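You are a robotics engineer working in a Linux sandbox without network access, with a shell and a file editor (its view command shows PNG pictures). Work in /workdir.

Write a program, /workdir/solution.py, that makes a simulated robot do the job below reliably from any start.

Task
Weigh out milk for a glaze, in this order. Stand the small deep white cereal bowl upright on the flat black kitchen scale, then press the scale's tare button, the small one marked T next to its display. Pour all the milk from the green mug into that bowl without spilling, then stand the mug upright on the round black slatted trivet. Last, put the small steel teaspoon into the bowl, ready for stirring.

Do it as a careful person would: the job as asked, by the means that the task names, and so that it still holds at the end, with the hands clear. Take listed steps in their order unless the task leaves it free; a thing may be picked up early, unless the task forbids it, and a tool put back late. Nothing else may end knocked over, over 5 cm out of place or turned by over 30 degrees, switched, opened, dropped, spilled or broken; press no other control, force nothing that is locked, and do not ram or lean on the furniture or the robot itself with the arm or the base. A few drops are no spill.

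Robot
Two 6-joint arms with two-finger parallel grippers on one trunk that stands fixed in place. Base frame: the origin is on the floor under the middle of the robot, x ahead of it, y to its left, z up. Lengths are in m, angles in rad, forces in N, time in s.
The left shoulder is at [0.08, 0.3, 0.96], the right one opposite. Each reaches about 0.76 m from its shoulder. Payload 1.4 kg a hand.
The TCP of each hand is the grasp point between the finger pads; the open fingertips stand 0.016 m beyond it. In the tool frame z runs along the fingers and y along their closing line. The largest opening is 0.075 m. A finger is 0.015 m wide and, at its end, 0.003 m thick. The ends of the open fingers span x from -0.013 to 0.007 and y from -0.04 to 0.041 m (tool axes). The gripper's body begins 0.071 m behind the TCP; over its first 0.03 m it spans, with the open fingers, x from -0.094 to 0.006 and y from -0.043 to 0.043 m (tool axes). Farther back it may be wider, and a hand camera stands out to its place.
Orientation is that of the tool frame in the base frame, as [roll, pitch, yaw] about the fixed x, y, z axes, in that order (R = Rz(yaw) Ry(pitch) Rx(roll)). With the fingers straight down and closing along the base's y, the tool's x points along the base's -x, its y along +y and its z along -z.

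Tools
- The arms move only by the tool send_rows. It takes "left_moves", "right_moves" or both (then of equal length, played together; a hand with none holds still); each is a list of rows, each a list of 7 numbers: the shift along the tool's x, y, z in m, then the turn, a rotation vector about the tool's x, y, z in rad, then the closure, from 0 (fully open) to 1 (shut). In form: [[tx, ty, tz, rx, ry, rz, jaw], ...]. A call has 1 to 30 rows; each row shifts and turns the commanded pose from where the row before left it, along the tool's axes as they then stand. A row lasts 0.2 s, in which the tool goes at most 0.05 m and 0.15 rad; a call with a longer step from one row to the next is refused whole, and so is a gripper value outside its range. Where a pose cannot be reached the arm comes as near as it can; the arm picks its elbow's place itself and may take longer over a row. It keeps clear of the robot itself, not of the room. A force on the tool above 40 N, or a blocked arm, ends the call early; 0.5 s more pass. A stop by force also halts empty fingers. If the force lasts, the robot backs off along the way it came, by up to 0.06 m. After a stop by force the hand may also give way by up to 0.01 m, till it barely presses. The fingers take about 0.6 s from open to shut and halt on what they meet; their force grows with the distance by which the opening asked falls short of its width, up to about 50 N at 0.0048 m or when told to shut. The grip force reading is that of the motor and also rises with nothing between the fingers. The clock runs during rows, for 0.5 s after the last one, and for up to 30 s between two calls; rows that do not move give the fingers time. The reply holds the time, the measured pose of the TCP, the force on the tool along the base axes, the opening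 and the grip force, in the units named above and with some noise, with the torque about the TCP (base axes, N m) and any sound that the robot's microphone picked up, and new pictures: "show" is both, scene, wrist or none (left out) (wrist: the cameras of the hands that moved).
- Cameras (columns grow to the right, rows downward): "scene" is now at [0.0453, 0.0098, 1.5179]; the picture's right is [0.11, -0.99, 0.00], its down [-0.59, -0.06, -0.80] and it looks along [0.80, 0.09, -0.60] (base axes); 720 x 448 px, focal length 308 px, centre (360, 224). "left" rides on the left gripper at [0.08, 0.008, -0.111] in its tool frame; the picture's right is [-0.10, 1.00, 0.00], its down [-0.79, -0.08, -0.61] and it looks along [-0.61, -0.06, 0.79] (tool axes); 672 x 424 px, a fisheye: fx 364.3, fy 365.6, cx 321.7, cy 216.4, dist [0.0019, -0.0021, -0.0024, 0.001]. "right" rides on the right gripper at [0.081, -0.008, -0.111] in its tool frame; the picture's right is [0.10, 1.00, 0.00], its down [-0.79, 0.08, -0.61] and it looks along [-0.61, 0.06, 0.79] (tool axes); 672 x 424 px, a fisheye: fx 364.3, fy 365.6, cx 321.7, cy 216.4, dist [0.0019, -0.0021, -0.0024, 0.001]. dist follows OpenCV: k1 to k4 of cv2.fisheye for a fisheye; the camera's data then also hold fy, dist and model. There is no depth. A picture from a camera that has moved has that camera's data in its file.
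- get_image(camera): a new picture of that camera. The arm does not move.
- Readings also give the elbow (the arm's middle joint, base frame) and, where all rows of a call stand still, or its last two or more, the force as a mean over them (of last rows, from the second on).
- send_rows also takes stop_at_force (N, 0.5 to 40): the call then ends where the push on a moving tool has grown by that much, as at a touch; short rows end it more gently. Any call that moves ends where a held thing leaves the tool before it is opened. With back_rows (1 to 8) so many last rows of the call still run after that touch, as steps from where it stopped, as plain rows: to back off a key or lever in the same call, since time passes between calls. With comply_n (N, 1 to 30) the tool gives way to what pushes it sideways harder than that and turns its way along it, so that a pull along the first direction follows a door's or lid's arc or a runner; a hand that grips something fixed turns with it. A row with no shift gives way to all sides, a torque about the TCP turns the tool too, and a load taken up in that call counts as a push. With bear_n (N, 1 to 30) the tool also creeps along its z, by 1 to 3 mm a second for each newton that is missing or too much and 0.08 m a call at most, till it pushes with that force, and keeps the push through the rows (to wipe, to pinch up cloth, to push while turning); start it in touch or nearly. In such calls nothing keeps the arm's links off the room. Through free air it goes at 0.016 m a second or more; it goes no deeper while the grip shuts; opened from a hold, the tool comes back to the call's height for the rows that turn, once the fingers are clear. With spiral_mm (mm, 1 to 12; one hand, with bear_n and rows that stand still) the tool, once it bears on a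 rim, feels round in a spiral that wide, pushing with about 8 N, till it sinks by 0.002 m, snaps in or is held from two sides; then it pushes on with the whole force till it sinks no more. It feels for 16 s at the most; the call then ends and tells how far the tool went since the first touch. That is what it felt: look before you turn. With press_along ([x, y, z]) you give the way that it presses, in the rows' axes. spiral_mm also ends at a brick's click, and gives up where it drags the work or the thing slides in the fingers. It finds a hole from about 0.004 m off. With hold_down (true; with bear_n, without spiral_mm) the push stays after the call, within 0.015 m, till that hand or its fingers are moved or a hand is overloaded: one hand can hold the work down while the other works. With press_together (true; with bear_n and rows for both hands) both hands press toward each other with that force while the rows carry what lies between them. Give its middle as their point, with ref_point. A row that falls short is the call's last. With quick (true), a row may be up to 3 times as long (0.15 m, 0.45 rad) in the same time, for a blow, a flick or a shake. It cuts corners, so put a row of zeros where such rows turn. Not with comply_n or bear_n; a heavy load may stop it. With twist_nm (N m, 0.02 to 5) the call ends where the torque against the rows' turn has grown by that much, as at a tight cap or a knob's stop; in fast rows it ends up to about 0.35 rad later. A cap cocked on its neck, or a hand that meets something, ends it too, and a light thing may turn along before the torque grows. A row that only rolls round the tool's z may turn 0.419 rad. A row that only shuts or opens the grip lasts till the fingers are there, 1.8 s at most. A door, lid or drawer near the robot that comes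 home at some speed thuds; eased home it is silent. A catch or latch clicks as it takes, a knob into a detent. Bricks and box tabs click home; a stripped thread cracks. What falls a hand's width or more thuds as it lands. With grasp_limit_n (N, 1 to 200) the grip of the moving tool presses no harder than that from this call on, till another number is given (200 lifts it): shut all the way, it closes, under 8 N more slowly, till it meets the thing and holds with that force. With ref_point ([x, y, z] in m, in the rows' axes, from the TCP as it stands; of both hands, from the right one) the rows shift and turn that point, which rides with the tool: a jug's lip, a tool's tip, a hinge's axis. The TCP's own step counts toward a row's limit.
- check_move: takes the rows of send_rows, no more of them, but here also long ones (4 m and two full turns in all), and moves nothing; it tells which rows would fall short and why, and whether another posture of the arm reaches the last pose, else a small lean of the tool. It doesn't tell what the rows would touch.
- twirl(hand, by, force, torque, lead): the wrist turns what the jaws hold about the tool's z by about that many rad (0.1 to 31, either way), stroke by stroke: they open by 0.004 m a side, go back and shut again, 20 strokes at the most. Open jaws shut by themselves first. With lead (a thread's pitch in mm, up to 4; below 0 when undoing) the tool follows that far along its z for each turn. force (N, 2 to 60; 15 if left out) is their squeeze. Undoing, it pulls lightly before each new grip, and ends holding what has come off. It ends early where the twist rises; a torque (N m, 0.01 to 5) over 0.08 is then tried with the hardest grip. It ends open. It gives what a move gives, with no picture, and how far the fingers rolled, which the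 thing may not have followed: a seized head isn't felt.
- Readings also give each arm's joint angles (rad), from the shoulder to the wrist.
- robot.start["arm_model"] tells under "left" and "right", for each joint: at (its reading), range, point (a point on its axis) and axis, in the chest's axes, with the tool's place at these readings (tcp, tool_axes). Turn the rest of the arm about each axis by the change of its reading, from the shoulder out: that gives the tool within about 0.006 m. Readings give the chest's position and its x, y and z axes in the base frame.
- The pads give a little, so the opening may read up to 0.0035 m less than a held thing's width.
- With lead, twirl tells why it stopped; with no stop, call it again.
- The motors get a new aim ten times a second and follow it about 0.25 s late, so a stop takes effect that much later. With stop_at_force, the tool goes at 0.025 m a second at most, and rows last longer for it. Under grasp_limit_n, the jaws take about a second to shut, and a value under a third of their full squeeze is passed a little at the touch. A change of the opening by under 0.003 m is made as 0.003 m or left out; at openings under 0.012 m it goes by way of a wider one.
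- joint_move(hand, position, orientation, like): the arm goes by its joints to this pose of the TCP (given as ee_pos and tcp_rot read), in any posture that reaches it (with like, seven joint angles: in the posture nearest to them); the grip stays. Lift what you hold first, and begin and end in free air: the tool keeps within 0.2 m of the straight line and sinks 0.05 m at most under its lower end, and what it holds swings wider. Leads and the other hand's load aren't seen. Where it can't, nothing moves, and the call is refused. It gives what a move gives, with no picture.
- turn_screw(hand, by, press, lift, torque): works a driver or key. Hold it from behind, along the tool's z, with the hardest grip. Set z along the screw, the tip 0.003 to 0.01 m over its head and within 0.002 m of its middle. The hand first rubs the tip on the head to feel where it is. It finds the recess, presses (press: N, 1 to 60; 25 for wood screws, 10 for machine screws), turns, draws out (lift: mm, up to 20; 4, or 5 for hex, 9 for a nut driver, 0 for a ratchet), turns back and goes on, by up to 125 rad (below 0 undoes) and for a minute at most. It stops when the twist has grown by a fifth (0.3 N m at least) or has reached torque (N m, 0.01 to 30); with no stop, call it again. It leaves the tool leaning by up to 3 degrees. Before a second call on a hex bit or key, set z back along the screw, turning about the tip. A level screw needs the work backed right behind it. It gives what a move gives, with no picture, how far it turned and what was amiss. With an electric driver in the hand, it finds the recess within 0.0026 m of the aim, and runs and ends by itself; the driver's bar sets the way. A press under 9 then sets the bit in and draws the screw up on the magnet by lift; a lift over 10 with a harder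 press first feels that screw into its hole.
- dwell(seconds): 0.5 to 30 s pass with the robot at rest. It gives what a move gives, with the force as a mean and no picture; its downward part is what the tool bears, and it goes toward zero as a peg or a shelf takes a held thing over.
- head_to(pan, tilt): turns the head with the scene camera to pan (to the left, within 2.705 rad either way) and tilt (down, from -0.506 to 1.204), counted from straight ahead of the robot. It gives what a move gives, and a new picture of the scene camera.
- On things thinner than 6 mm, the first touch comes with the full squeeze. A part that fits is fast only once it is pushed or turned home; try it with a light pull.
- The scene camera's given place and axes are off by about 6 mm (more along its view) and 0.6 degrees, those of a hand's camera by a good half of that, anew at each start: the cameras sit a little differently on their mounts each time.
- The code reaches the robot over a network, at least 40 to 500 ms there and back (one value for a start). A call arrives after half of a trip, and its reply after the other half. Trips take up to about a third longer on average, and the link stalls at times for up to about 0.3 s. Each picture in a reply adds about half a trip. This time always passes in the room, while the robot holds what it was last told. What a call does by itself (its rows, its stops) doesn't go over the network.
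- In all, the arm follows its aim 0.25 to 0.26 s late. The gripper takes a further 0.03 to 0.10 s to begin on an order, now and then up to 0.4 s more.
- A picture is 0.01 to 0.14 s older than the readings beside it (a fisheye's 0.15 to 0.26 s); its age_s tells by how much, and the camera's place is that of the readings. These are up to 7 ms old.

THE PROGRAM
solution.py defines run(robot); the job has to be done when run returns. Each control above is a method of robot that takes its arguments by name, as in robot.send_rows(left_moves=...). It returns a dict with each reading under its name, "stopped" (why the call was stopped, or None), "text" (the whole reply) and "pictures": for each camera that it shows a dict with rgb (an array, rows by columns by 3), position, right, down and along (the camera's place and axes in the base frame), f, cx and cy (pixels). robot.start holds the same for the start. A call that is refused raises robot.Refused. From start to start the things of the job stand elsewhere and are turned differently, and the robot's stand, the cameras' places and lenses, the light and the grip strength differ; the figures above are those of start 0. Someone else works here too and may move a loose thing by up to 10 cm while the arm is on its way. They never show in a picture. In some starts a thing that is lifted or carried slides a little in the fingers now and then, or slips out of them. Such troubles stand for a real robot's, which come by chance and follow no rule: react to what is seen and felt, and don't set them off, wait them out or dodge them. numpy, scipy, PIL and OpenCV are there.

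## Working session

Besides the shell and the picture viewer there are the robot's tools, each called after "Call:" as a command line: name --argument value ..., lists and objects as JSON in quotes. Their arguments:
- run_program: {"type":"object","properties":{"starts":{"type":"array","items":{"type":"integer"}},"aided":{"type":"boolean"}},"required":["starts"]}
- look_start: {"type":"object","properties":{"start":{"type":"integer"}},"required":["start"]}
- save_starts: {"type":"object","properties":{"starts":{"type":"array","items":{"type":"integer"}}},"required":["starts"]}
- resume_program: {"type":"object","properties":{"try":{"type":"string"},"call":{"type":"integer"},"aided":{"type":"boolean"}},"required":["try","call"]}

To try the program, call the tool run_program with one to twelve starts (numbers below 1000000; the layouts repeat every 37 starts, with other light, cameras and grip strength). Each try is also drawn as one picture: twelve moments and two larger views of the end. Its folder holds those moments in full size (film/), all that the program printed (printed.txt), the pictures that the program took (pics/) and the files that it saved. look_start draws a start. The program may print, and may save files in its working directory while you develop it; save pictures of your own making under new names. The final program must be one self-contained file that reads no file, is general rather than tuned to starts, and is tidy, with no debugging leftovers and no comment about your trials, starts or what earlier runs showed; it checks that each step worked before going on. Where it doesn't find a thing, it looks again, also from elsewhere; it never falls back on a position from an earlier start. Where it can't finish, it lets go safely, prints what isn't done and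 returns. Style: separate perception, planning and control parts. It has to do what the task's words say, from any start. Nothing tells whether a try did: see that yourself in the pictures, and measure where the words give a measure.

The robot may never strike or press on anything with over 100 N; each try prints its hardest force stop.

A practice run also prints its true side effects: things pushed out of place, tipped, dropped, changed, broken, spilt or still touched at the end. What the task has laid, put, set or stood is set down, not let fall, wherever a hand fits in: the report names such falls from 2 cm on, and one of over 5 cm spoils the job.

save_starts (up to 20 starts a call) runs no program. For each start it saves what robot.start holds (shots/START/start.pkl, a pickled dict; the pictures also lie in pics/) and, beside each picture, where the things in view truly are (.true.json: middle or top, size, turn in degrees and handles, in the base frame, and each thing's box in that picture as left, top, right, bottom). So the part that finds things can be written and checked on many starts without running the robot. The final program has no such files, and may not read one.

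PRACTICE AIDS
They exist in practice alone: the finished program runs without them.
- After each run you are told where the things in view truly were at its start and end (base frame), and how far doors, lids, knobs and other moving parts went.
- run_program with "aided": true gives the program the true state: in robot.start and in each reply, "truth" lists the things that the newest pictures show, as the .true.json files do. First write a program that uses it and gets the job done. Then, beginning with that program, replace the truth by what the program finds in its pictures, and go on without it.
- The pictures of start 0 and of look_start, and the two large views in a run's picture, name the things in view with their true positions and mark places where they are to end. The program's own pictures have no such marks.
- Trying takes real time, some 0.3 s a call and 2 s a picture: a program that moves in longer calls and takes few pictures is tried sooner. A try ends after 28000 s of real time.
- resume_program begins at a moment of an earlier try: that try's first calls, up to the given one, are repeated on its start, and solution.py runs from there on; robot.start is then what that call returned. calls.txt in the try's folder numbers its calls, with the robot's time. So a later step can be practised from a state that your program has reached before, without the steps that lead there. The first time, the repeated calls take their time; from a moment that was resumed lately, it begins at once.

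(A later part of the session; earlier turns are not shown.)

```bash
cd /workdir; cat src/d_plan.py
```

```text
# ======================================================================================
# Planning
# ======================================================================================

# Near full stretch a loaded arm swings and jerks, so it keeps this much of its length in hand.
LOADED_SLACK = 0.02


def hand_spheres(opening):
    """Spheres (x, y, z, radius in tool axes) that outline a hand."""
    finger = np.array([[-0.003, 0.002, 0.013, 0.004], [-0.001, 0.003, 0.0, 0.004], [-0.017, 0.003, 0.0, 0.004],
                       [-0.003, 0.007, -0.02, 0.007], [-0.028, 0.006, -0.02, 0.007], [-0.046, 0.008, -0.034, 0.008],
                       [-0.008, 0.013, -0.052, 0.013], [-0.036, 0.012, -0.052, 0.013], [-0.062, 0.012, -0.052, 0.013],
                       [-0.083, 0.012, -0.058, 0.013]]) + [0, opening / 2, 0, 0]
    body = [[x, y, -0.086, 0.015] for x in (-0.08, -0.044, -0.008) for y in (-0.035, 0.0, 0.035)]
    camera = [[0.088, -0.012, -0.12, 0.016], [0.088, 0.012, -0.12, 0.016], [0.05, 0, -0.117, 0.01]]
    wrist = [[-0.044, 0, z, 0.038] for z in (-0.13, -0.17, -0.2)]
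    return np.vstack([finger, finger * [1, -1, 1, 1], body, camera, wrist])


def thing_spheres(name, pose, swell=0.0):
    """Spheres that outline a thing at a pose."""
    if name == "spoon":
        return np.column_stack([pose @ (SPOON * [1, 0, 1]), SPOON[:, 1] + swell])
    rings = BOWL_WALL if name == "bowl" else [(MUG_R, z) for z in np.linspace(0, MUG_H, 9)]
    points = pose @ np.vstack([circle(radius, z, 16) for radius, z in rings])
    return np.column_stack([points, np.full(len(points), swell)])


def stood_off(pose, share=1.0):
    """The pose from which the fingers come in to a grasp, or that share of the way to it."""
    return pose.shifted(share * (0.012 * UP - 0.042 * pose.R[:, 2]))


class Planner:
    """Tells which poses one arm can take, how much room the hand has there, and how it gets there."""

    def __init__(self, side, belief):
        self.side, self.belief, self.kinematics = side, belief, belief.kinematics[side]

    def pose_at(self, q):
        read = self.kinematics.pose(q)
        return read.twisted(self.belief.hand_errors(self.side, q, read.R) @ self.belief.mean)

    def joints(self, pose):
        """The motor angles that truly put the hand at this pose, and the stretch that is left."""
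        q, slack = self.kinematics.solve(pose)
        for _ in range(2 if slack > -0.04 else 0):
            error = self.belief.hand_errors(self.side, q, pose.R) @ self.belief.mean
            q, slack = self.kinematics.solve(pose.twisted(-error))
        return q, slack

    def margin(self, pose):
        """About how far the pose lies inside the arm's range (m)."""
        q, slack = self.joints(pose)
        return min(slack, 0.15 * (self.kinematics.room(q) - 0.03))

    def forearm_room(self, pose):
        """How far the wrist end of the forearm stays above the table and the flat things on it."""
        return self.kinematics.chain(self.joints(pose)[0])[0][2, 2] - TABLE_Z - 0.07

    def pulled_in(self, pose, slack=0.005):
        """The pose, drawn level toward the shoulder as far as the arm's length asks."""
        for _ in range(4):
            missing = slack - self.joints(pose)[1]
            if missing < 1e-4:
                break
            pose = pose.shifted(-missing * heading(self.kinematics.bearing(pose @ self.kinematics.wrist)))
        return pose

    def clearance(self, pose, spheres, ignore=()):
        return float(np.min(self.belief.gaps(pose @ spheres[:, :3], ignore) - spheres[:, 3]))

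    def route(self, start, goal, opening, level=False):
        """Poses by way of which the hand and its load get to the goal clear of everything: along
        straight lines where the load has to stay level, else by the joints."""
        spheres, load = hand_spheres(opening), self.belief.carried(self.side)
        if load:
            spheres = np.vstack([spheres, thing_spheres(load, self.belief.in_hand(load))])
        wanted, climb, slack = (0.025, 0.2, LOADED_SLACK) if level else (0.03, 0.1, 0.005)
        ends = [(pose.p, self.clearance(pose, spheres) - 0.003) for pose in (start, goal)]

        def spare(a, b):
            qa, qb = self.joints(a)[0], self.joints(b)[0]
            poses = [a.toward(b, s) if level else self.pose_at(qa + s * (qb - qa)) for s in np.linspace(0, 1, 14)[1:]]
            return min(self.clearance(pose, spheres) - min(wanted, *(gap + climb * norm(pose.p - p) for p, gap in ends))
                       for pose in poses)

        best = (-np.inf, None)
        lifts = (0.0, 0.02, 0.045, 0.07, 0.11) if level else (0.0, 0.04, 0.08, 0.13)
        for first, last in sorted(product(lifts, lifts), key=sum):
            stops = [pose.shifted(lift * UP) for pose, lift in ((start, first), (goal, last)) if lift]
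            stops = [self.pulled_in(pose, slack) for pose in stops + [goal]]
            best = max(best, (min(map(spare, [start] + stops, stops)), stops), key=lambda route: route[0])
            if best[0] >= 0:
                break
        return best[1]

    def parking(self):
        sign = self.kinematics.sign
        return tool_at(self.kinematics.base + [0.24, 0.1 * sign, 0.1], 0.3 * sign, rad(62))

    def viewpoint(self, target, pitch, swing=0.0, roll=0.0):
        """A free pose near the one asked for, from which the hand's camera looks at the target."""
        bearing = self.kinematics.bearing(target)
        for share, distance, lower in product((1.0, 0.6, 0.0), np.arange(0.14, 0.3, 0.02), rad([0, 8, 16])):
            pose = tool_at(target, bearing + share * swing, pitch - lower, roll, point=(0, 0, distance))
            if self.margin(pose) > 0.015 and self.clearance(pose, hand_spheres(FULL_OPENING)) > 0.04:
                return pose
        raise Setback("there is no free place to look from")


def first_fitting(candidates, margin_of, wanted, what):
    """The first candidate with the margin that is wanted, else the one with the widest margin."""
    best = (0.0, None)
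    for candidate in candidates:
        best = max(best, (margin_of(candidate), candidate), key=lambda pair: pair[0])
        if best[0] >= wanted:
            break
    if best[1] is None:
        raise Setback(f"there is no way to {what}")
    return best[1]


def plan_set_down(plan, name, spot):
    """The hand's pose at which the held thing stands on a spot. If the thing has slid so far that
    the hand then has no room, it is left leaning on its foot's edge, from where it rights itself."""
    now, in_hand = plan.belief.thing(name), plan.belief.in_hand(name)
    kept = now.yaw + plan.kinematics.bearing(spot) - plan.kinematics.bearing(now.p)

    def hand_for(yaw, lean):
        pose = upright(spot, yaw) @ in_hand.inverse()
        across = heading(azimuth(pose.R[:, 2]) + np.pi / 2)
        return pose.turned(lean * across, spot).shifted(FOOT_R[name] * np.sin(lean) * UP)

    def margin_of(pose):
        return min(0.4 * plan.margin(pose) + 0.011, plan.clearance(pose, hand_spheres(0.045)) - 0.004)

    for lean in rad([0, 5, 10, 15, 20, 25, 30]):
        poses = [hand_for(kept + aside, lean) for aside in rad(sorted(range(-90, 91, 6), key=abs))]
        if any(margin_of(pose) > 0 for pose in poses):
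            break
    return first_fitting(poses, margin_of, 0.014, f"set the {name} down")


# ---- the bowl and the scale

BOWL_OPENING = 0.036
FINGERTIP = np.array([0.0, 0.0, 0.0175])


def bowl_spot(belief):
    """The middle of the scale's plate, or a little nearer to the arms where that is far for them."""
    spot, shift = belief.thing("scale") @ [0, 0.008, SCALE_H], np.zeros(3)
    for side, easy_reach in (("right", 0.74), ("left", 0.68)):
        arm = belief.kinematics[side]
        shift -= max(arm.distance(spot + shift) - easy_reach, 0) * heading(arm.bearing(spot))
    return spot + shift * 0.03 / max(norm(shift), 0.03)


def rim_pinch(around, lean, flare=rad(18), depth=0.027, wall=0.004):
    """The pose, in the bowl's frame, that pinches its wall at an angle round it, leaning along the rim."""
    out = heading(around)
    down, along = -np.sin(flare) * out - np.cos(flare) * UP, np.sign(lean) * np.cross(UP, out)
    cos, sin = np.cos(lean), abs(np.sin(lean))
    x, z = sin * down - cos * along, cos * down + sin * along
    R = np.column_stack([x, np.cross(z, x), z])
    chord = depth * sin / cos + 0.015 * cos
    radius = (BOWL_R + np.sqrt((BOWL_R - wall) ** 2 - (chord / 2) ** 2)) / 2
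    corner = BOWL_H * UP + radius * out + depth * down + (depth * sin / cos - chord / 2) * along
    return Pose(corner - R @ [0.003, 0, 0.017], R)


def plan_bowl_grasp(plan, spot):
    """The most upright pinch, in the bowl's frame, with which the arm also reaches the spot."""
    bowl = plan.belief.thing("bowl")
    bearing = plan.kinematics.bearing(bowl.p)
    placed_at = upright(spot, bowl.yaw + plan.kinematics.bearing(spot) - bearing)
    choices = product((10, 20, 30, 37, 44, 50, 56, 62), (0, 20, 35, 50, 65, 80), (1, -1))
    grasps = (rim_pinch(bearing - bowl.yaw + np.pi + sign * rad(aside), sign * rad(lean)) for lean, aside, sign in choices)

    def margin_of(grasp):
        poses = bowl @ grasp, placed_at @ grasp, placed_at.shifted(0.02 * UP) @ grasp
        room = min(plan.clearance(pose, hand_spheres(BOWL_OPENING), ["bowl"]) for pose in poses[:2])
        return min(room - 0.005, *map(plan.margin, poses))

    return first_fitting(grasps, margin_of, 0.008, "carry the bowl to the scale")


def plan_press(plans):
    """The side of the arm that is to press the tare button, and the pose, in the scale's frame, at
    which its shut fingers just touch it."""
    scale = plans[0].belief.thing("scale")
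    button = scale @ BUTTON
    choices = product((54, 50, 46), plans, (0, 15, -15, 30, -30), (-80, 80))
    presses = ((plan, tool_at(button, plan.kinematics.bearing(button) + rad(swing), rad(pitch), rad(roll), FINGERTIP))
               for pitch, plan, swing, roll in choices)

    def margin_of(press):
        plan, pose = press
        room = plan.clearance(pose, hand_spheres(0.0), ["scale", "table"])
        return min(room, plan.margin(pose.shifted(0.015 * UP)) + 0.005)

    plan, pose = first_fitting(presses, margin_of, 0.016, "reach the tare button")
    return plan.side, scale.inverse() @ pose


# ---- the mug

MUG_OPENING = 0.045
HANDLE_PITCHES = rad([27, 30, 24, 35])
# Pinches of the wall, from the firmest to the one that reaches farthest: pitch, and how far the tips pass the axis.
PINCHES = [(rad(28), 0.005), (rad(22), 0.005), (rad(17), 0.005), (rad(15), 0.0), (rad(13), -0.005),
           (rad(13), -0.009), (rad(13), -0.013)]


def handle_grasp(pitch):
    """The pose, in the mug's frame, that takes it by the handle. The fingertips stand against its wall
    under the handle's upper root, which keeps it from pivoting, and the camera stays off the table."""
    return tool_at(np.array([0.057, 0, max(0.051, 0.025 + 0.088 * np.cos(pitch) - 0.12 * np.sin(pitch))]), np.pi, pitch)


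def wall_pinch(bearing, side, pitch, ahead):
    """The pose, in the mug's frame, that pinches its wall just under the rim, on its left (1) or right (-1)."""
    corner = (MUG_H - 0.004 - 0.015 * pitch) * UP + turn(UP * bearing) @ [ahead, side * (MUG_R - 0.004), 0]
    return tool_at(corner, bearing, pitch, point=(0.003, 0, 0.017))


def room_at_mug(plan, pose):
    """The room that the hand has to take a pose at the mug, and to come in to it."""
    room = plan.margin(pose) + 0.003
    for stage in (pose, stood_off(pose)) if room > 0 else ():
        room = min(room, plan.clearance(stage, hand_spheres(MUG_OPENING), ["mug", "handle"]))
    return room


def plan_handle_grasp(plan, mug):
    """A grasp by the handle for the mug at this pose, or None."""
    if np.cos(mug.yaw - plan.kinematics.bearing(mug.p)) > -0.2:
        return None
    return next((grasp for grasp in map(handle_grasp, HANDLE_PITCHES) if room_at_mug(plan, mug @ grasp) > 0.007), None)


def mug_places(plan):
    """Free places near the mug that lie amid the other things, and so on the table."""
    belief, mug = plan.belief, plan.belief.thing("mug")
    feet = [belief.thing(name) @ circle(radius, 0, 12) for name, radius in
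            (("scale", SCALE_W / 2), ("trivet", TRIVET_R), ("mug", MUG_R), ("spoon", 0.015)) if name in belief.resting()]
    hull = cv2.convexHull(np.vstack(feet)[:, :2].astype(np.float32))
    out = heading(plan.kinematics.bearing(mug.p))
    places = [mug.p - back * out + aside * np.cross(UP, out)
              for back, aside in product(np.arange(0, 0.16, 0.025), np.arange(-0.075, 0.08, 0.025))]

    def free(place):
        way = mug.p + np.linspace(0, 1, 9)[:, None] * (place - mug.p) + 0.012 * UP
        gaps = plan.belief.gaps(way, ["mug", "handle", "table"]) - MUG_R
        inside = cv2.pointPolygonTest(hull, place[:2].tolist(), True)
        return gaps.min() >= min(gaps[0] - 0.001, 0.012) and gaps[-1] > 0.012 and inside > MUG_R

    return [mug.p] + [place for place in places if norm(place - mug.p) > 0.001 and free(place)]


def plan_mug_turn(plan):
    """The next pinch (in the mug's frame) and the pose to slide the mug to with it, on the shortest
    way to a mug whose handle can be taken. Angles are counted in steps from the handle."""
    mug, step, steps = plan.belief.thing("mug"), rad(10), np.arange(36)
    handle = np.column_stack([MUG_HANDLE[1:-1], np.full(len(MUG_HANDLE) - 2, 0.007)])

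    def clears_handle(k, side):
        return np.abs(wrap(k * step + side * np.pi / 2)) > rad(55)

    def room(place, k, side, pinch):
        return room_at_mug(plan, upright(place, mug.yaw) @ wall_pinch(k * step, side, *pinch))

    def facing(place):
        return steps[np.cos(mug.yaw + steps * step - plan.kinematics.bearing(place)) > 0.2]

    def handle_is_free(pose):
        return plan.clearance(pose, handle, ["mug", "handle", "table"]) > 0.004

    def effort_left(place):
        """For each turn of the mug, the number of pinches that it would still need at this place."""
        poses = [upright(place, mug.yaw + k * step) for k in steps]
        fits = np.array([plan_handle_grasp(plan, pose) is not None for pose in poses])
        effort = np.where(fits, 0.15 * sum(~np.roll(fits, shift) for shift in (-2, -1, 1, 2)), np.inf)
        ways = {side: [k for k in facing(place) if room(place, k, side, PINCHES[1]) > 0.013] for side in (1, -1)}
        for _, side in product(range(4 if all(map(handle_is_free, poses)) else 0), ways):
            for a, b in product(ways[side], repeat=2):
                effort = np.minimum(effort, np.where(clears_handle(a - steps, side), 1, np.inf) + np.roll(effort, a - b))
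        return effort

    def slides_freely(pinch, goal, least):
        poses = (mug.toward(goal, share) for share in np.linspace(1, 0, 9)[:-1])
        return all(room_at_mug(plan, pose @ pinch) > least and handle_is_free(pose) for pose in poses)

    picks = [(wall_pinch(a * step, side, *pinch), rank, min(room(mug.p, a, side, pinch), 0.012))
             for a, side, (rank, pinch) in product(facing(mug.p), (1, -1), enumerate(PINCHES)) if clears_handle(a, side)]
    least = min(0.008, max(spare for _, _, spare in picks) - 0.001)
    options = []
    for place in mug_places(plan):
        effort, way = effort_left(place), norm(place - mug.p)
        for (pinch, rank, spare), k in product(picks, range(-14, 15)):
            if spare > max(least, -0.005) and np.isfinite(effort[k]) and (k or way):
                cost = effort[k] + 1.5 * way + 0.01 * abs(k) + 0.15 * rank - 50 * spare
                options.append((cost, pinch, spare, upright(place, mug.yaw + k * step)))
    for _, pinch, spare, goal in sorted(options, key=lambda option: option[0]):
        if slides_freely(pinch, goal, spare - 0.002):
            return pinch, goal
    raise Setback("there is no way to turn the mug's handle toward the hand")


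class Pour:
    """A way to tip the mug to the left over the bowl. The lip moves in over the rim as the mug
    tips, and stays as low as the room between mug and bowl allows."""

    READY, TOP = rad(45), rad(116)
    TILTS, BACK = rad([0, 20, 40, 70, 116]), [0.105, 0.07, 0.045, 0.035, 0.015]
    HEIGHTS = np.arange(0.02, 0.13, 0.004)

    def __init__(self, plan, in_hand):
        self.plan, self.in_hand = plan, in_hand
        self.margin, self.short, self.lip, self.ways = -np.inf, 0.0, 0.0, (0.0, 0.0)
        for short in (0.0, 0.01, 0.02, 0.03):
            for lip in rad([-90, -80, -100, -70, -110, -60]):
                margins, ways = zip(*(self.best_way(tilt, short, lip) for tilt in (self.READY, self.TOP)))
                if min(margins) > self.margin + 0.001:
                    self.margin, self.short, self.lip, self.ways = min(margins), short, lip, ways
            if self.margin > 0.008:
                break

    def best_way(self, tilt, short, lip):
        """The margin of reach at one tilt, and the direction of pouring that gives it."""
        def margin_of(way):
            pose = self.pose_for(tilt, short, lip, way)
            rooms = self.plan.margin(pose), self.plan.joints(pose)[1] - LOADED_SLACK + 0.005, self.plan.forearm_room(pose)
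            return min(*rooms, 0.015) - 0.002 * abs(way - np.pi / 2)

        return max((margin_of(way), way) for way in rad(np.arange(45, 136, 15)))

    def pose_for(self, tilt, short, lip, way):
        bowl = self.plan.belief.thing("bowl")
        bearing = self.plan.kinematics.bearing(bowl.p)
        toward = heading(bearing + way)
        R = turn(np.cross(UP, toward) * tilt) @ turn(UP * (bearing + way - lip))
        at = bowl.p + BOWL_H * UP - np.interp(tilt, self.TILTS, self.BACK) * toward - short * heading(bearing)
        pose = Pose(at - R @ (MUG_R * heading(lip) + MUG_H * UP), R) @ self.in_hand.inverse()
        spheres = np.vstack([hand_spheres(0.014), thing_spheres("mug", self.in_hand, 0.006)])
        points = pose @ spheres[:, :3] + self.HEIGHTS[:, None, None] * UP
        room = np.min(self.plan.belief.gaps(points, ["mug", "handle", "spoon"]) - spheres[:, 3], axis=1)
        return pose.shifted(np.interp(0.012, np.maximum.accumulate(room), self.HEIGHTS) * UP)

    def pose(self, tilt):
        """The hand's pose at a tilt, for the mug as it now sits in the fingers."""
        self.in_hand = self.plan.belief.in_hand("mug")
        short = self.short + np.interp(tilt, [0.0, self.READY], [0.035, 0.0])
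        return self.pose_for(tilt, short, self.lip, np.interp(tilt, [self.READY, self.TOP], self.ways))


# ---- the spoon

SPOON_OPENING = 0.032
SPOON_RELEASE = 0.02
SPOON_HELD_AT = -0.018


def plan_spoon_grasp(plan):
    """The pose, in the spoon's frame, that has the shut fingertips on the table under its arched handle."""
    spoon = plan.belief.thing("spoon")
    choices = sorted(product((20, 12, 28), range(-32, 33, 4), range(-24, 25, 4)),
                     key=lambda c: abs(c[0] - 20) + abs(c[1]) + 0.7 * abs(c[2]))
    turns = (turn(UP * rad(skew)) @ turn([rad(aside), 0, 0]) @ turn([0, -rad(lean), 0]) @ np.diag([1, -1, -1])
             for lean, aside, skew in choices)
    grasps = (Pose([SPOON_HELD_AT, 0, 0.009] - R @ [-0.002, 0, 0.006], R) for R in turns)

    def margin_of(grasp):
        room = plan.clearance(spoon @ grasp, hand_spheres(SPOON_OPENING), ["spoon", "table"])
        return min(room, plan.margin(spoon @ grasp), plan.margin((spoon @ grasp).shifted(0.02 * UP)) + 0.003)

    return first_fitting(grasps, margin_of, 0.006, "take the spoon")


def plan_spoon_rest(plan):
    """The hand's pose, in the bowl's frame, at which the held spoon lies as flat in the bowl as the fingers allow."""
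    bowl, in_hand = plan.belief.thing("bowl"), plan.belief.in_hand("spoon")
    bearing, shaft = plan.kinematics.bearing(bowl.p), spread(SPOON * [1, 0, 1], 40, closed=False)
    wall = bowl @ np.vstack([circle(radius - 0.002, z, 72) for radius, z in [*spread(BOWL_WALL[2:], 6, False), BOWL_WALL[-1]]])
    hand, options = hand_spheres(SPOON_RELEASE), []
    for swing, pitch, roll in product(range(-45, 46, 15), range(0, 56, 6), range(-105, 106, 5)):
        pose = tool_at(bowl.p + 0.013 * UP, bearing + rad(swing), rad(pitch), rad(roll), in_hand @ shaft[-1])
        along = (pose @ in_hand).R[:, 0]
        slope = np.arcsin(-along[2])
        for past in (0.02, 0.01, 0.0, -0.01) if rad(32) < slope < rad(60) else ():
            options.append((slope - 4 * past + 0.1 * abs(rad(swing)), pose.shifted(past * unit(along * [1, 1, 0]))))

    def off_wall(points):
        return np.linalg.norm(points[:, None] - wall, axis=-1).min(1) - 0.002

    def margin_of(pose):
        room = min(plan.margin(pose), plan.margin(pose.shifted(0.05 * UP)) + 0.01)
        for stage in (pose, pose.shifted(-0.015 * pose.R[:, 2])) if room > 0 else ():
            room = min(room, np.min(off_wall(stage @ hand[:, :3]) - hand[:, 3]), plan.clearance(stage, hand, ["bowl"]))
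        return min(room, off_wall(pose @ in_hand @ shaft).min() + 0.003) if room > 0 else room

    poses = (pose for _, pose in sorted(options, key=lambda option: option[0]))
    return bowl.inverse() @ first_fitting(poses, margin_of, 0.008, "lay the spoon into the bowl")
```

```bash
cd /workdir; cat src/b_see.py
```

```text
# ======================================================================================
# Perception
# ======================================================================================

class Camera:
    """A pinhole or fisheye camera; the pose's axes are right, down and along."""

    def __init__(self, data, pose=None):
        self.data = data
        if pose is None:
            u, _, vt = np.linalg.svd(np.column_stack([data["right"], data["down"], data["along"]]))
            pose = Pose(data["position"], u @ vt)
        self.pose = pose
        self.focal = np.array([data["f"], data.get("fy", data["f"])])
        self.fisheye = data.get("model") == "fisheye"
        self.centre = np.array([data["cx"], data["cy"]]) - (0.0 if self.fisheye else 0.5)

    def at(self, pose):
        return Camera(self.data, pose)

    def project(self, points):
        v = (points - self.pose.p) @ self.pose.R
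        if not self.fisheye:
            return v[..., :2] / np.maximum(v[..., 2:], 0.02) * self.focal + self.centre
        r = np.maximum(np.hypot(v[..., 0], v[..., 1]), 1e-9)
        angle = np.arctan2(r, v[..., 2])
        bent = angle * np.polyval([*self.data["dist"][::-1], 1.0], np.minimum(angle, 1.3) ** 2)
        return v[..., :2] * (bent / r)[..., None] * self.focal + self.centre

    def pixels_per_metre(self, points):
        return self.focal[0] / np.linalg.norm(points - self.pose.p, axis=-1)


def sample(image, pixels, border=cv2.BORDER_REPLICATE):
    grid = np.ascontiguousarray(pixels, np.float32).reshape(-1, pixels.shape[-2], 2)
    values = cv2.remap(image, grid, None, cv2.INTER_LINEAR, borderMode=border)
    return values.reshape(pixels.shape[:-1] + image.shape[2:])


class Picture:
    """A picture, with maps in which each kind of thing stands out from the wooden top."""

    def __init__(self, data, source):
        self.source = source
        self.camera = self.nominal = Camera(data)
        self.rgb = cv2.GaussianBlur(data["rgb"].astype(np.float32), (0, 0), 0.8)
        red, green, blue = cv2.split(np.log(self.rgb + 12))
        self.maps = {"grey": blue - 1.15 * red, "dark": -0.6 * red, "white": 1.5 * blue - red,
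                     "green": 2 * green - 2.3 * red, "bright": 0.6 * green, "steel": blue - 1.65 * red,
                     "glaze": np.minimum(green - red + 0.1, green - blue - 0.2)}
        self.free = np.ones(red.shape, np.float32)

    def hide(self, hulls):
        """Leave out of account what lies within these point sets (in pixels)."""
        covered = np.zeros(self.free.shape, np.uint8)
        for pixels in hulls:
            cv2.fillConvexPoly(covered, cv2.convexHull(np.clip(pixels, -3000, 3000).astype(np.int32)), 1)
        self.free = 1.0 - cv2.dilate(covered, np.ones((7, 7), np.uint8)).astype(np.float32)

    def sees(self, pixels):
        return sample(self.free, pixels, cv2.BORDER_CONSTANT) > 0.99

    def values(self, kind, points):
        """A map's values at points in the base frame, and whether they are in view."""
        pixels = self.camera.project(points)
        return sample(self.maps[kind], pixels), self.sees(pixels)

    def contrast(self, kind, pixels, normals, gap):
        """How much more of this kind the inside of each outline point shows than the outside."""
        inner, outer = pixels - gap * normals, pixels + gap * normals
        step = sample(self.maps[kind], inner) - sample(self.maps[kind], outer)
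        return np.clip(step, -0.6, 0.6) * (self.sees(inner) & self.sees(outer))

    def edges(self, kind, pixels, normals, reach):
        """Along each normal, the distance to the best edge within `reach` pixels, and whether there is one."""
        offsets = np.arange(-reach - 4, reach + 4.01, 0.5)
        line = pixels[:, None] + normals[:, None] * offsets[:, None]
        values, seen = sample(self.maps[kind], line), self.sees(line)
        steps = (values[:, 4:-12] - values[:, 12:-4]) * (seen[:, 4:-12] & seen[:, 12:-4])
        offsets = offsets[8:-8]
        best = np.argmax(steps * (1 - 0.3 * (offsets / reach) ** 2), axis=1)
        rows = np.arange(len(pixels))
        colours = sample(self.rgb, line)[rows[:, None], best[:, None] + np.arange(2, 15)]
        span = colours[:, 0] - colours[:, -1]
        mix = np.einsum("nkc,nc->nk", colours - colours[:, -1:], span) / (np.sum(span ** 2, 1)[:, None] + 1e-6)
        return offsets[best] + 0.5 * (np.clip(mix, 0, 1).sum(1) - 6.5), steps[rows, best] > 0.15


class Outline:
    """A closed curve on a thing, the kind of map that is high inside it, and how far the visible
    edge lies outside it (for the middle line of a round bar)."""

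    def __init__(self, points, kind, swell=0.0, used=None):
        self.points, self.kind, self.swell = points, kind, swell
        self.used = np.ones(len(points), bool) if used is None else used

    def seen(self, camera, points):
        """Pixels and outward normals, given the curve's points in the base frame."""
        pixels = camera.project(points)
        along = np.roll(pixels, -1, axis=-2) - np.roll(pixels, 1, axis=-2)
        normals = along[..., ::-1] * [1, -1] / (np.linalg.norm(along, axis=-1, keepdims=True) + 1e-9)
        outward = np.sum(normals * (pixels - pixels.mean(-2, keepdims=True)), axis=(-1, -2), keepdims=True)
        normals = normals * np.sign(outward)
        return pixels + normals * self.swell * camera.pixels_per_metre(points)[..., None], normals


def outlines(name, eye):
    """The outlines of a thing in its own frame, as they show from `eye` (in that frame).
    Level outlines are left out where they are seen too nearly edge on."""
    if name == "mug":
        facing = azimuth(eye)
        half = np.arccos(MUG_R / max(norm(eye[:2]), 1.05 * MUG_R))
        foot = arc(MUG_R - 0.003, 0.002, facing - half, facing + half, 21)
        wall = arc(MUG_R, 0.008, facing - half, facing + half, 2)
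        rim = arc(MUG_R + 0.0003, MUG_H, facing + half, facing - half, 21)
        return [Outline(spread(np.vstack([foot, wall[1:], rim, wall[:1]]), 72), "green")]
    if name == "bowl":
        rim = Outline(circle(BOWL_R - 0.002, BOWL_H - 0.0005, 64), "white", 0.002)
        return [rim] if eye[2] - BOWL_H > 0.14 * norm(eye[:2]) else []
    if eye[2] - SCALE_H < 0.25 * norm(eye[:2]):
        return []
    if name == "trivet":
        return [Outline(circle(TRIVET_R - 0.004, TRIVET_H - 0.0035, 64), "grey", 0.004)]
    plate = rounded_rectangle(SCALE_W - 0.002, SCALE_D - 0.002, 0.019, SCALE_H - 0.001)
    display = rounded_rectangle(DISPLAY_W, DISPLAY_D, 0.0005, 0.0) + DISPLAY_AT
    return [Outline(spread(plate, 80), "grey", 0.001), Outline(spread(display, 28), "bright")]


def finger_outlines(opening):
    """The fingers as their own camera sees them, in tool axes."""
    loop = spread(FINGER_EDGE, 44) + [0, opening / 2, 0]
    return [Outline(loop * [1, sign, 1], "dark", used=loop[:, 2] > -0.042) for sign in (1, -1)]


def placed(points, places, yaws):
    """Copies of a set of points, one for each upright pose."""
    c, s = np.cos(yaws)[:, None], np.sin(yaws)[:, None]
    x, y, z = points.T
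    return places[:, None] + np.stack([c * x - s * y, s * x + c * y, z + 0 * c], axis=-1)


def table_grid(region, step):
    """Points on the table within a region (x from, x to, y from, y to), as rows and columns."""
    xs, ys = np.arange(region[0], region[1], step), np.arange(region[2], region[3], step)
    return np.stack(np.meshgrid(xs, ys, [TABLE_Z], indexing="ij"), axis=-1)[:, :, 0]


def region_round(p, reach):
    return p[0] - reach, p[0] + reach, p[1] - reach, p[1] + reach


class Belief:
    """A Kalman filter over where the things are and how far the cameras and hands lie from where
    they are read. Every picture corrects all of it, by the edges of the things in view."""

    RESTING = np.array([1e-4, 1e-4, 1e-4, 0.02, 0.02, 2e-4])
    HELD = np.array([0.1, 0.1, 0.1, 0.005, 0.005, 0.005])
    DRIFT = np.array([0.004] * 3 + [0.0013] * 3)
    SUPPORTED = 0.5

    def __init__(self, link):
        self.link = link
        self.kinematics = {side: Kinematics(link.reply, side) for side in SIDES}
        spreads = {"scene": [0.011] * 3 + [0.007] * 3}
        for side in SIDES:
            spreads[side] = [0.022] * 6 + [0.04] * 3 + [0.015] * 3 + [0.003] * 3
            spreads[side + " drift"] = self.DRIFT
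            spreads[side + " camera"] = [0.007] * 3 + [0.004] * 3
        spreads.update({name: self.RESTING for name in (*OUTLINED, "spoon")})
        ends = np.cumsum([len(s) for s in spreads.values()])
        self.block = {name: slice(end - len(s), end) for (name, s), end in zip(spreads.items(), ends)}
        self.mean = np.zeros(ends[-1])
        self.cov = np.diag(np.concatenate(list(spreads.values())) ** 2)
        self.anchor, self.carrier, self.last_joints = {}, {}, {}

    # ---- the hands

    def drift_kept(self, side, q):
        """The share of the hand's unexplained error at the last picture that still holds at q."""
        last = self.last_joints.get(side)
        return 0.0 if last is None else np.exp(-norm(q - last) ** 2 / 0.6)

    def hand_errors(self, side, q, R):
        """The matrix that takes the state to the twist from a hand's reading to its true pose:
        offsets of the joints, their flex, offsets of the tool, and a drift."""
        J = self.kinematics[side].jacobian(q)
        matrix = np.zeros((6, len(self.mean)))
        matrix[:, self.block[side]] = np.hstack([J, -J[:, 1:4] * J[5, 1:4], np.kron(np.eye(2), R)])
        matrix[:, self.block[side + " drift"]] = np.eye(6) * self.drift_kept(side, q)
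        return matrix

    def present_errors(self, side):
        return self.hand_errors(side, read_joints(self.link.reply, side), read_pose(self.link.reply, side).R)

    def hand(self, side):
        return read_pose(self.link.reply, side).twisted(self.present_errors(side) @ self.mean)

    def camera(self, picture):
        """The true camera of a picture, and how its twist depends on the state: by way of
        its mount, and by way of the hand that carries it."""
        side, pose = picture.source, picture.nominal.pose
        by_mount, by_hand = np.zeros((2, 6, len(self.mean)))
        by_mount[:, self.block["scene" if side == "scene" else side + " camera"]] = np.kron(np.eye(2), pose.R)
        pose = pose.twisted(by_mount @ self.mean)
        if side != "scene":
            read = read_pose(self.link.reply, side)
            pose = self.hand(side) @ read.inverse() @ pose
            by_hand = self.present_errors(side)
            by_hand[3:] += np.cross(by_hand[:3].T, pose.p - read.p).T
        return picture.nominal.at(pose), by_mount, by_hand

    # ---- the things

    def knows(self, name):
        return name in self.anchor

    def resting(self):
        return [name for name in self.anchor if name not in self.carrier]

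    def carried(self, side):
        return next((name for name, carrier in self.carrier.items() if carrier == side), None)

    def in_hand(self, name):
        """A held thing's pose in tool axes."""
        return Pose(np.zeros(3)).twisted(self.mean[self.block[name]]) @ self.anchor[name]

    def slide(self, name):
        """How far the middle of a held thing has moved in the fingers since they shut on it."""
        middle = 0.04 * UP
        return norm(self.in_hand(name) @ middle - self.anchor[name] @ middle)

    def thing(self, name):
        if name in self.carrier:
            return self.hand(self.carrier[name]) @ self.in_hand(name)
        return self.anchor[name].twisted(self.mean[self.block[name]])

    def thing_errors(self, name):
        """How a thing's twist depends on the state, and the point about which it turns."""
        if name not in self.carrier:
            return np.eye(len(self.mean))[self.block[name]], self.thing(name).p
        hand, matrix = self.hand(self.carrier[name]), self.present_errors(self.carrier[name])
        matrix[:, self.block[name]] = np.kron(np.eye(2), hand.R)
        return matrix, hand.p

    def put(self, name, pose, carrier=None):
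        """Start a thing's estimate afresh, at rest or in a hand."""
        block, spreads = self.block[name], self.RESTING + [0, 0, 0.2 * (name == "scale"), 0, 0, 0]
        self.forget(name)
        if carrier:
            self.carrier[name], pose, spreads = carrier, self.hand(carrier).inverse() @ pose, self.HELD
        self.anchor[name] = pose
        self.mean[block] = self.cov[block, :] = self.cov[:, block] = 0
        self.cov[block, block] = np.diag(spreads ** 2)

    def forget(self, name):
        self.anchor.pop(name, None)
        self.carrier.pop(name, None)

    def turn_to(self, name, yaw):
        self.anchor[name] = upright(self.anchor[name].p, yaw)

    def height_under(self, p):
        """The height of what a thing at p would stand on."""
        for name, height in (("scale", SCALE_H), ("trivet", TRIVET_H)):
            if self.knows(name) and distance_to(name, self.thing(name), np.r_[p[:2], TABLE_Z + height / 2]) < 0:
                return TABLE_Z + height
        return TABLE_Z

    def gaps(self, points, ignore=()):
        """How far points lie from the table and from the things on it."""
        gaps = np.ones(points.shape[:-1]) if "table" in ignore else points[..., 2] - TABLE_Z
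        for name in self.resting():
            for part in {name, "handle" if name == "mug" else name} - set(ignore):
                gaps = np.minimum(gaps, distance_to(part, self.thing(name), points))
        return gaps

    def unhidden(self, points, eye, names, behind=0.0):
        """Whether the line of sight to each point, drawn on behind it, misses these things."""
        toward = (eye - points) / np.linalg.norm(eye - points, axis=-1, keepdims=True)
        rays = points[..., None, :] + np.arange(-behind, 0.2, 0.006)[:, None] * toward[..., None, :]
        clear = np.ones(points.shape[:-1], bool)
        for name in filter(self.knows, names):
            clear &= distance_to(name, self.thing(name), rays).min(-1) > 0.003
        return clear

    # ---- taking in a picture

    def take(self, source):
        """The newest picture of a camera, with the robot's own parts masked."""
        picture = Picture(self.link.reply["pictures"][source], source)
        for side in SIDES:
            q, block = read_joints(self.link.reply, side), self.block[side + " drift"]
            kept = self.drift_kept(side, q)
            self.mean[block] *= kept
            self.cov[block, :] *= kept
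            self.cov[:, block] *= kept
            self.cov[block, block] += np.diag((1.02 - kept ** 2) * self.DRIFT ** 2)
            self.last_joints[side] = q
        self.mask_robot(picture)
        return picture

    def mask_robot(self, picture):
        picture.camera = camera = self.camera(picture)[0]
        ball = np.vstack([np.eye(3), -np.eye(3)])
        finger = np.vstack([spread(FINGER_EDGE, 40), [[0.004, 0.027, -0.054], [0.004, 0.026, -0.07]]])
        body = np.array(list(product((-0.094, 0.006), (-0.06, 0.06), (-0.066, -0.085))))
        parts = []
        for side in SIDES if picture.source == "scene" else [picture.source]:
            hand, shift = self.hand(side), [0, self.link.reply[side + "_opening"] / 2, 0]
            parts += [hand @ ((finger + shift) * [1, sign, 1]) for sign in (1, -1)] + [hand @ body]
            if picture.source == "scene":
                joints = self.kinematics[side].chain(read_joints(self.link.reply, side))[0]
                joints = np.vstack([joints, hand @ [[-0.044, 0, -0.1], [0.085, 0, -0.115]]])
                parts += [np.vstack([a + r * ball, b + r * ball])
                          for a, b, r in zip(joints, joints[1:], (0.06, 0.06, 0.055, 0.045, 0.022))]
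        picture.hide([camera.project(part) for part in parts])

    def curves(self, picture, name):
        """A thing's outlines, or the fingers', each with its points in the base frame."""
        if name == "fingers":
            hand = self.hand(picture.source)
            return [(o, hand @ o.points) for o in finger_outlines(self.link.reply[picture.source + "_opening"])]
        pose = self.thing(name)
        return [(o, pose @ o.points) for o in outlines(name, pose.inverse() @ picture.camera.pose.p)]

    def measure(self, picture, name, reach):
        """Edge misfits (in standard deviations) with their gradients, and the number of points in view."""
        camera, by_mount, by_hand = self.camera(picture)
        picture.camera = camera
        misfits, gradients, in_view = [np.zeros(0)], [np.zeros((0, len(self.mean)))], 0
        for outline, points in self.curves(picture, name):
            pixels, normals = outline.seen(camera, points)
            offsets, found = picture.edges(outline.kind, pixels, normals, reach)
            visible = outline.used & picture.sees(pixels - 3 * normals) & picture.sees(pixels + 3 * normals)
            visible &= self.unhidden(points, camera.pose.p, {"bowl", "mug"} - {name})
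            in_view += visible.sum()
            keep = found & visible
            if not keep.any():
                continue
            points, normals = points[keep], normals[keep]
            moves = camera.project(points + 1e-5 * np.eye(3)[:, None]) - camera.project(points)
            g = np.einsum("knc,nc->nk", moves, normals) / 1e-5
            rows = -np.hstack([np.cross(points - camera.pose.p, g), g])
            if name == "fingers":
                rows, model_error = rows @ by_mount, 0.0002
            else:
                by_thing, pivot = self.thing_errors(name)
                rows = rows @ (by_mount + by_hand) + np.hstack([np.cross(points - pivot, g), g]) @ by_thing
                model_error = 0.0006
            deviation = np.hypot(0.5, model_error * camera.pixels_per_metre(points))
            misfits.append(offsets[keep] / deviation)
            gradients.append(rows / deviation[:, None])
        return np.concatenate(misfits), np.vstack(gradients), in_view

    def support(self, picture, name):
        """The share of a thing's visible outline that lies on edges, or None if too little is in view."""
        misfits, _, in_view = self.measure(picture, name, 3)
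        return np.sum(np.abs(misfits) < 2) / in_view if in_view >= 20 else None

    def align(self, picture, names, by, block):
        """Turn the camera, by way of one block of the state, until the outlines lie near their edges."""
        camera, variances = picture.camera, np.diag(by @ self.cov @ by.T)
        steps = np.arange(0, min(2.5 * np.sqrt(variances[:3].sum() / 3 + variances[3:].sum() / 0.06), 0.14), 0.01)
        steps = np.r_[-steps[:0:-1], steps]
        turns = np.array(sorted(product(steps, steps, [0.0]), key=norm)) @ camera.pose.R.T
        scores = np.zeros(len(turns))
        for name in names:
            for outline, points in self.curves(picture, name):
                pixels, normals = outline.seen(camera, points)
                moved = camera.project(points - np.cross(turns[:, None], points - camera.pose.p))
                scores += picture.contrast(outline.kind, pixels + moved - camera.project(points), normals, 4) @ outline.used
        self.mean[block] += np.linalg.lstsq(by[:, block], np.r_[turns[np.argmax(scores)], 0, 0, 0], rcond=None)[0]

    def fit(self, picture, names, reaches=(10, 6, 3, 3), align=None):
        """One filter update from the edges of these things. Those that do not lie where they were
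        believed to are left out; returns the support of each."""
        prior, information = self.mean.copy(), np.linalg.inv(self.cov)
        supports, names = {}, list(names)
        while names:
            if align:
                self.align(picture, names, *align)
            for reach in reaches:
                parts = [self.measure(picture, name, reach) for name in names]
                misfit, H = np.concatenate([p[0] for p in parts]), np.vstack([p[1] for p in parts])
                step = np.zeros(len(prior))
                for width in (reach, reach / 2, reach / 3):
                    weight = 0.2 / (1 + ((misfit - H @ step) / width) ** 2)
                    normal = information + H.T @ (H * weight[:, None])
                    step = np.linalg.solve(normal, H.T @ (weight * misfit) - information @ (self.mean - prior))
                self.mean += step
            supports.update({name: self.support(picture, name) for name in names})
            worst = min(names, key=lambda name: -1 if supports[name] is None else supports[name])
            if (supports[worst] or 0) >= self.SUPPORTED:
                self.cov = np.linalg.inv(normal)
                self.cov = (self.cov + self.cov.T) / 2
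                break
            names = [name for name in names if name != worst and supports[name] is not None]
            self.mean = prior.copy()
            picture.camera = self.camera(picture)[0]
        picture.camera = self.camera(picture)[0]
        return supports

    def fit_fingers(self, picture):
        """Learn how a hand's camera sits on its mount from the fingers in its picture."""
        picture.hide([])
        self.fit(picture, ["fingers"], align=(self.camera(picture)[1], self.block[picture.source + " camera"]))
        self.mask_robot(picture)

    def likeliest_slide(self, picture, name):
        """The twist in the plane of the finger pads by which a held thing's outlines show best."""
        hand, camera = self.hand(self.carrier[name]), picture.camera
        shifts = np.arange(-0.021, 0.022, 0.007)
        slides = [np.array([0, pivot, 0, x, 0, z]) for pivot, x, z in product(rad(range(-48, 49, 8)), shifts, shifts)]

        def score(slide):
            pose = hand @ Pose(np.zeros(3)).twisted(self.mean[self.block[name]] + slide) @ self.anchor[name]
            return sum(picture.contrast(outline.kind, *outline.seen(camera, pose @ outline.points), gap).mean()
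                       for outline, gap in product(outlines(name, pose.inverse() @ camera.pose.p), (8, 18)))

        return max(slides, key=score)

    def track(self, picture, name):
        """Fit a held thing where it was held, and if it shows badly there, also where it may have slid to."""
        self.cov[self.block[name], self.block[name]] += np.diag(self.HELD ** 2)
        mean, cov, outcomes = self.mean.copy(), self.cov.copy(), []
        for slid in (False, True):
            self.mean, self.cov = mean.copy(), cov.copy()
            if slid:
                self.mean[self.block[name]] += self.likeliest_slide(picture, name)
            support = self.fit(picture, [name], (30, 18, 10, 6, 3, 3))[name]
            if not slid or (support or 0) > max(outcomes[0][0], self.SUPPORTED) + 0.1:
                outcomes.append((support, self.mean, self.cov))
            if support is None or support > 0.85:
                break
        support, self.mean, self.cov = outcomes[-1]
        picture.camera = self.camera(picture)[0]
        return support

    def update(self, picture):
        """Take in all things that a picture shows; returns the support of each. Of held things,
        only the mug shows well enough to be followed in the fingers."""
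        held = ["mug"] if "mug" in self.carrier else []
        resting = [name for name in OUTLINED if name in self.resting()]
        if picture.source == "scene":
            return self.fit(picture, held + resting)
        supports = {name: self.track(picture, name) for name in held if self.carrier[name] == picture.source}
        by_hand = self.camera(picture)[2], self.block[picture.source + " drift"]
        return {**supports, **self.fit(picture, resting, (14, 10, 6, 3, 3), align=by_hand)}

    # ---- finding a thing anew

    def search(self, picture, name, region):
        """The poses on the table, within a region, at which a thing's outlines show best."""
        camera, step = picture.camera, 0.012 if name == "scale" else 0.008
        places = table_grid(region, step).reshape(-1, 3)
        eyes = camera.pose.p - places
        gap = max(2.0, 0.7 * step * camera.pixels_per_metre(places.mean(0)))
        if name == "scale":
            yaws = np.outer(np.arange(0, 2 * np.pi, rad(10)), np.ones(len(places)))
        else:
            yaws = np.arctan2(eyes[:, 1], eyes[:, 0])[None]
        scores = np.zeros(yaws.shape)
        for outline in outlines(name, np.array([norm(eyes.mean(0)[:2]), 0, eyes[0, 2]])):
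            kind = "dark" if name == "trivet" else outline.kind
            for score, yaw in zip(scores, yaws):
                points = placed(outline.points[::2], places, yaw)
                score += picture.contrast(kind, *outline.seen(camera, points), gap).sum(1)
        best, poses = scores.max(0), []
        for _ in range(3):
            k = np.argmax(best)
            poses.append(upright(places[k], yaws[np.argmax(scores[:, k]), k]))
            best = np.where(np.linalg.norm(places - places[k], axis=1) < 0.04, -np.inf, best)
        return poses

    def locate(self, picture, name, region):
        """Find a thing anew within a region. Nothing changes if it does not show there."""
        if name == "spoon":
            pose = find_spoon(self, picture, region)
            if pose:
                self.put(name, pose)
            return pose is not None
        before = self.mean.copy(), self.cov.copy(), dict(self.anchor)
        for pose in self.search(picture, name, region):
            if name != "scale" and self.knows(name):
                pose = upright(pose.p, self.thing(name).yaw)
            sight = picture.camera.pose.p - pose.p
            raised = pose.shifted(sight / sight[2] * SCALE_H)
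            stacked = name in ("bowl", "mug") and self.height_under(raised.p) > TABLE_Z
            self.put(name, raised if stacked else pose)
            if (self.fit(picture, [name])[name] or 0) >= self.SUPPORTED + 0.1:
                return True
            self.mean, self.cov, self.anchor = before[0].copy(), before[1].copy(), dict(before[2])
            picture.camera = self.camera(picture)[0]
        return False
```

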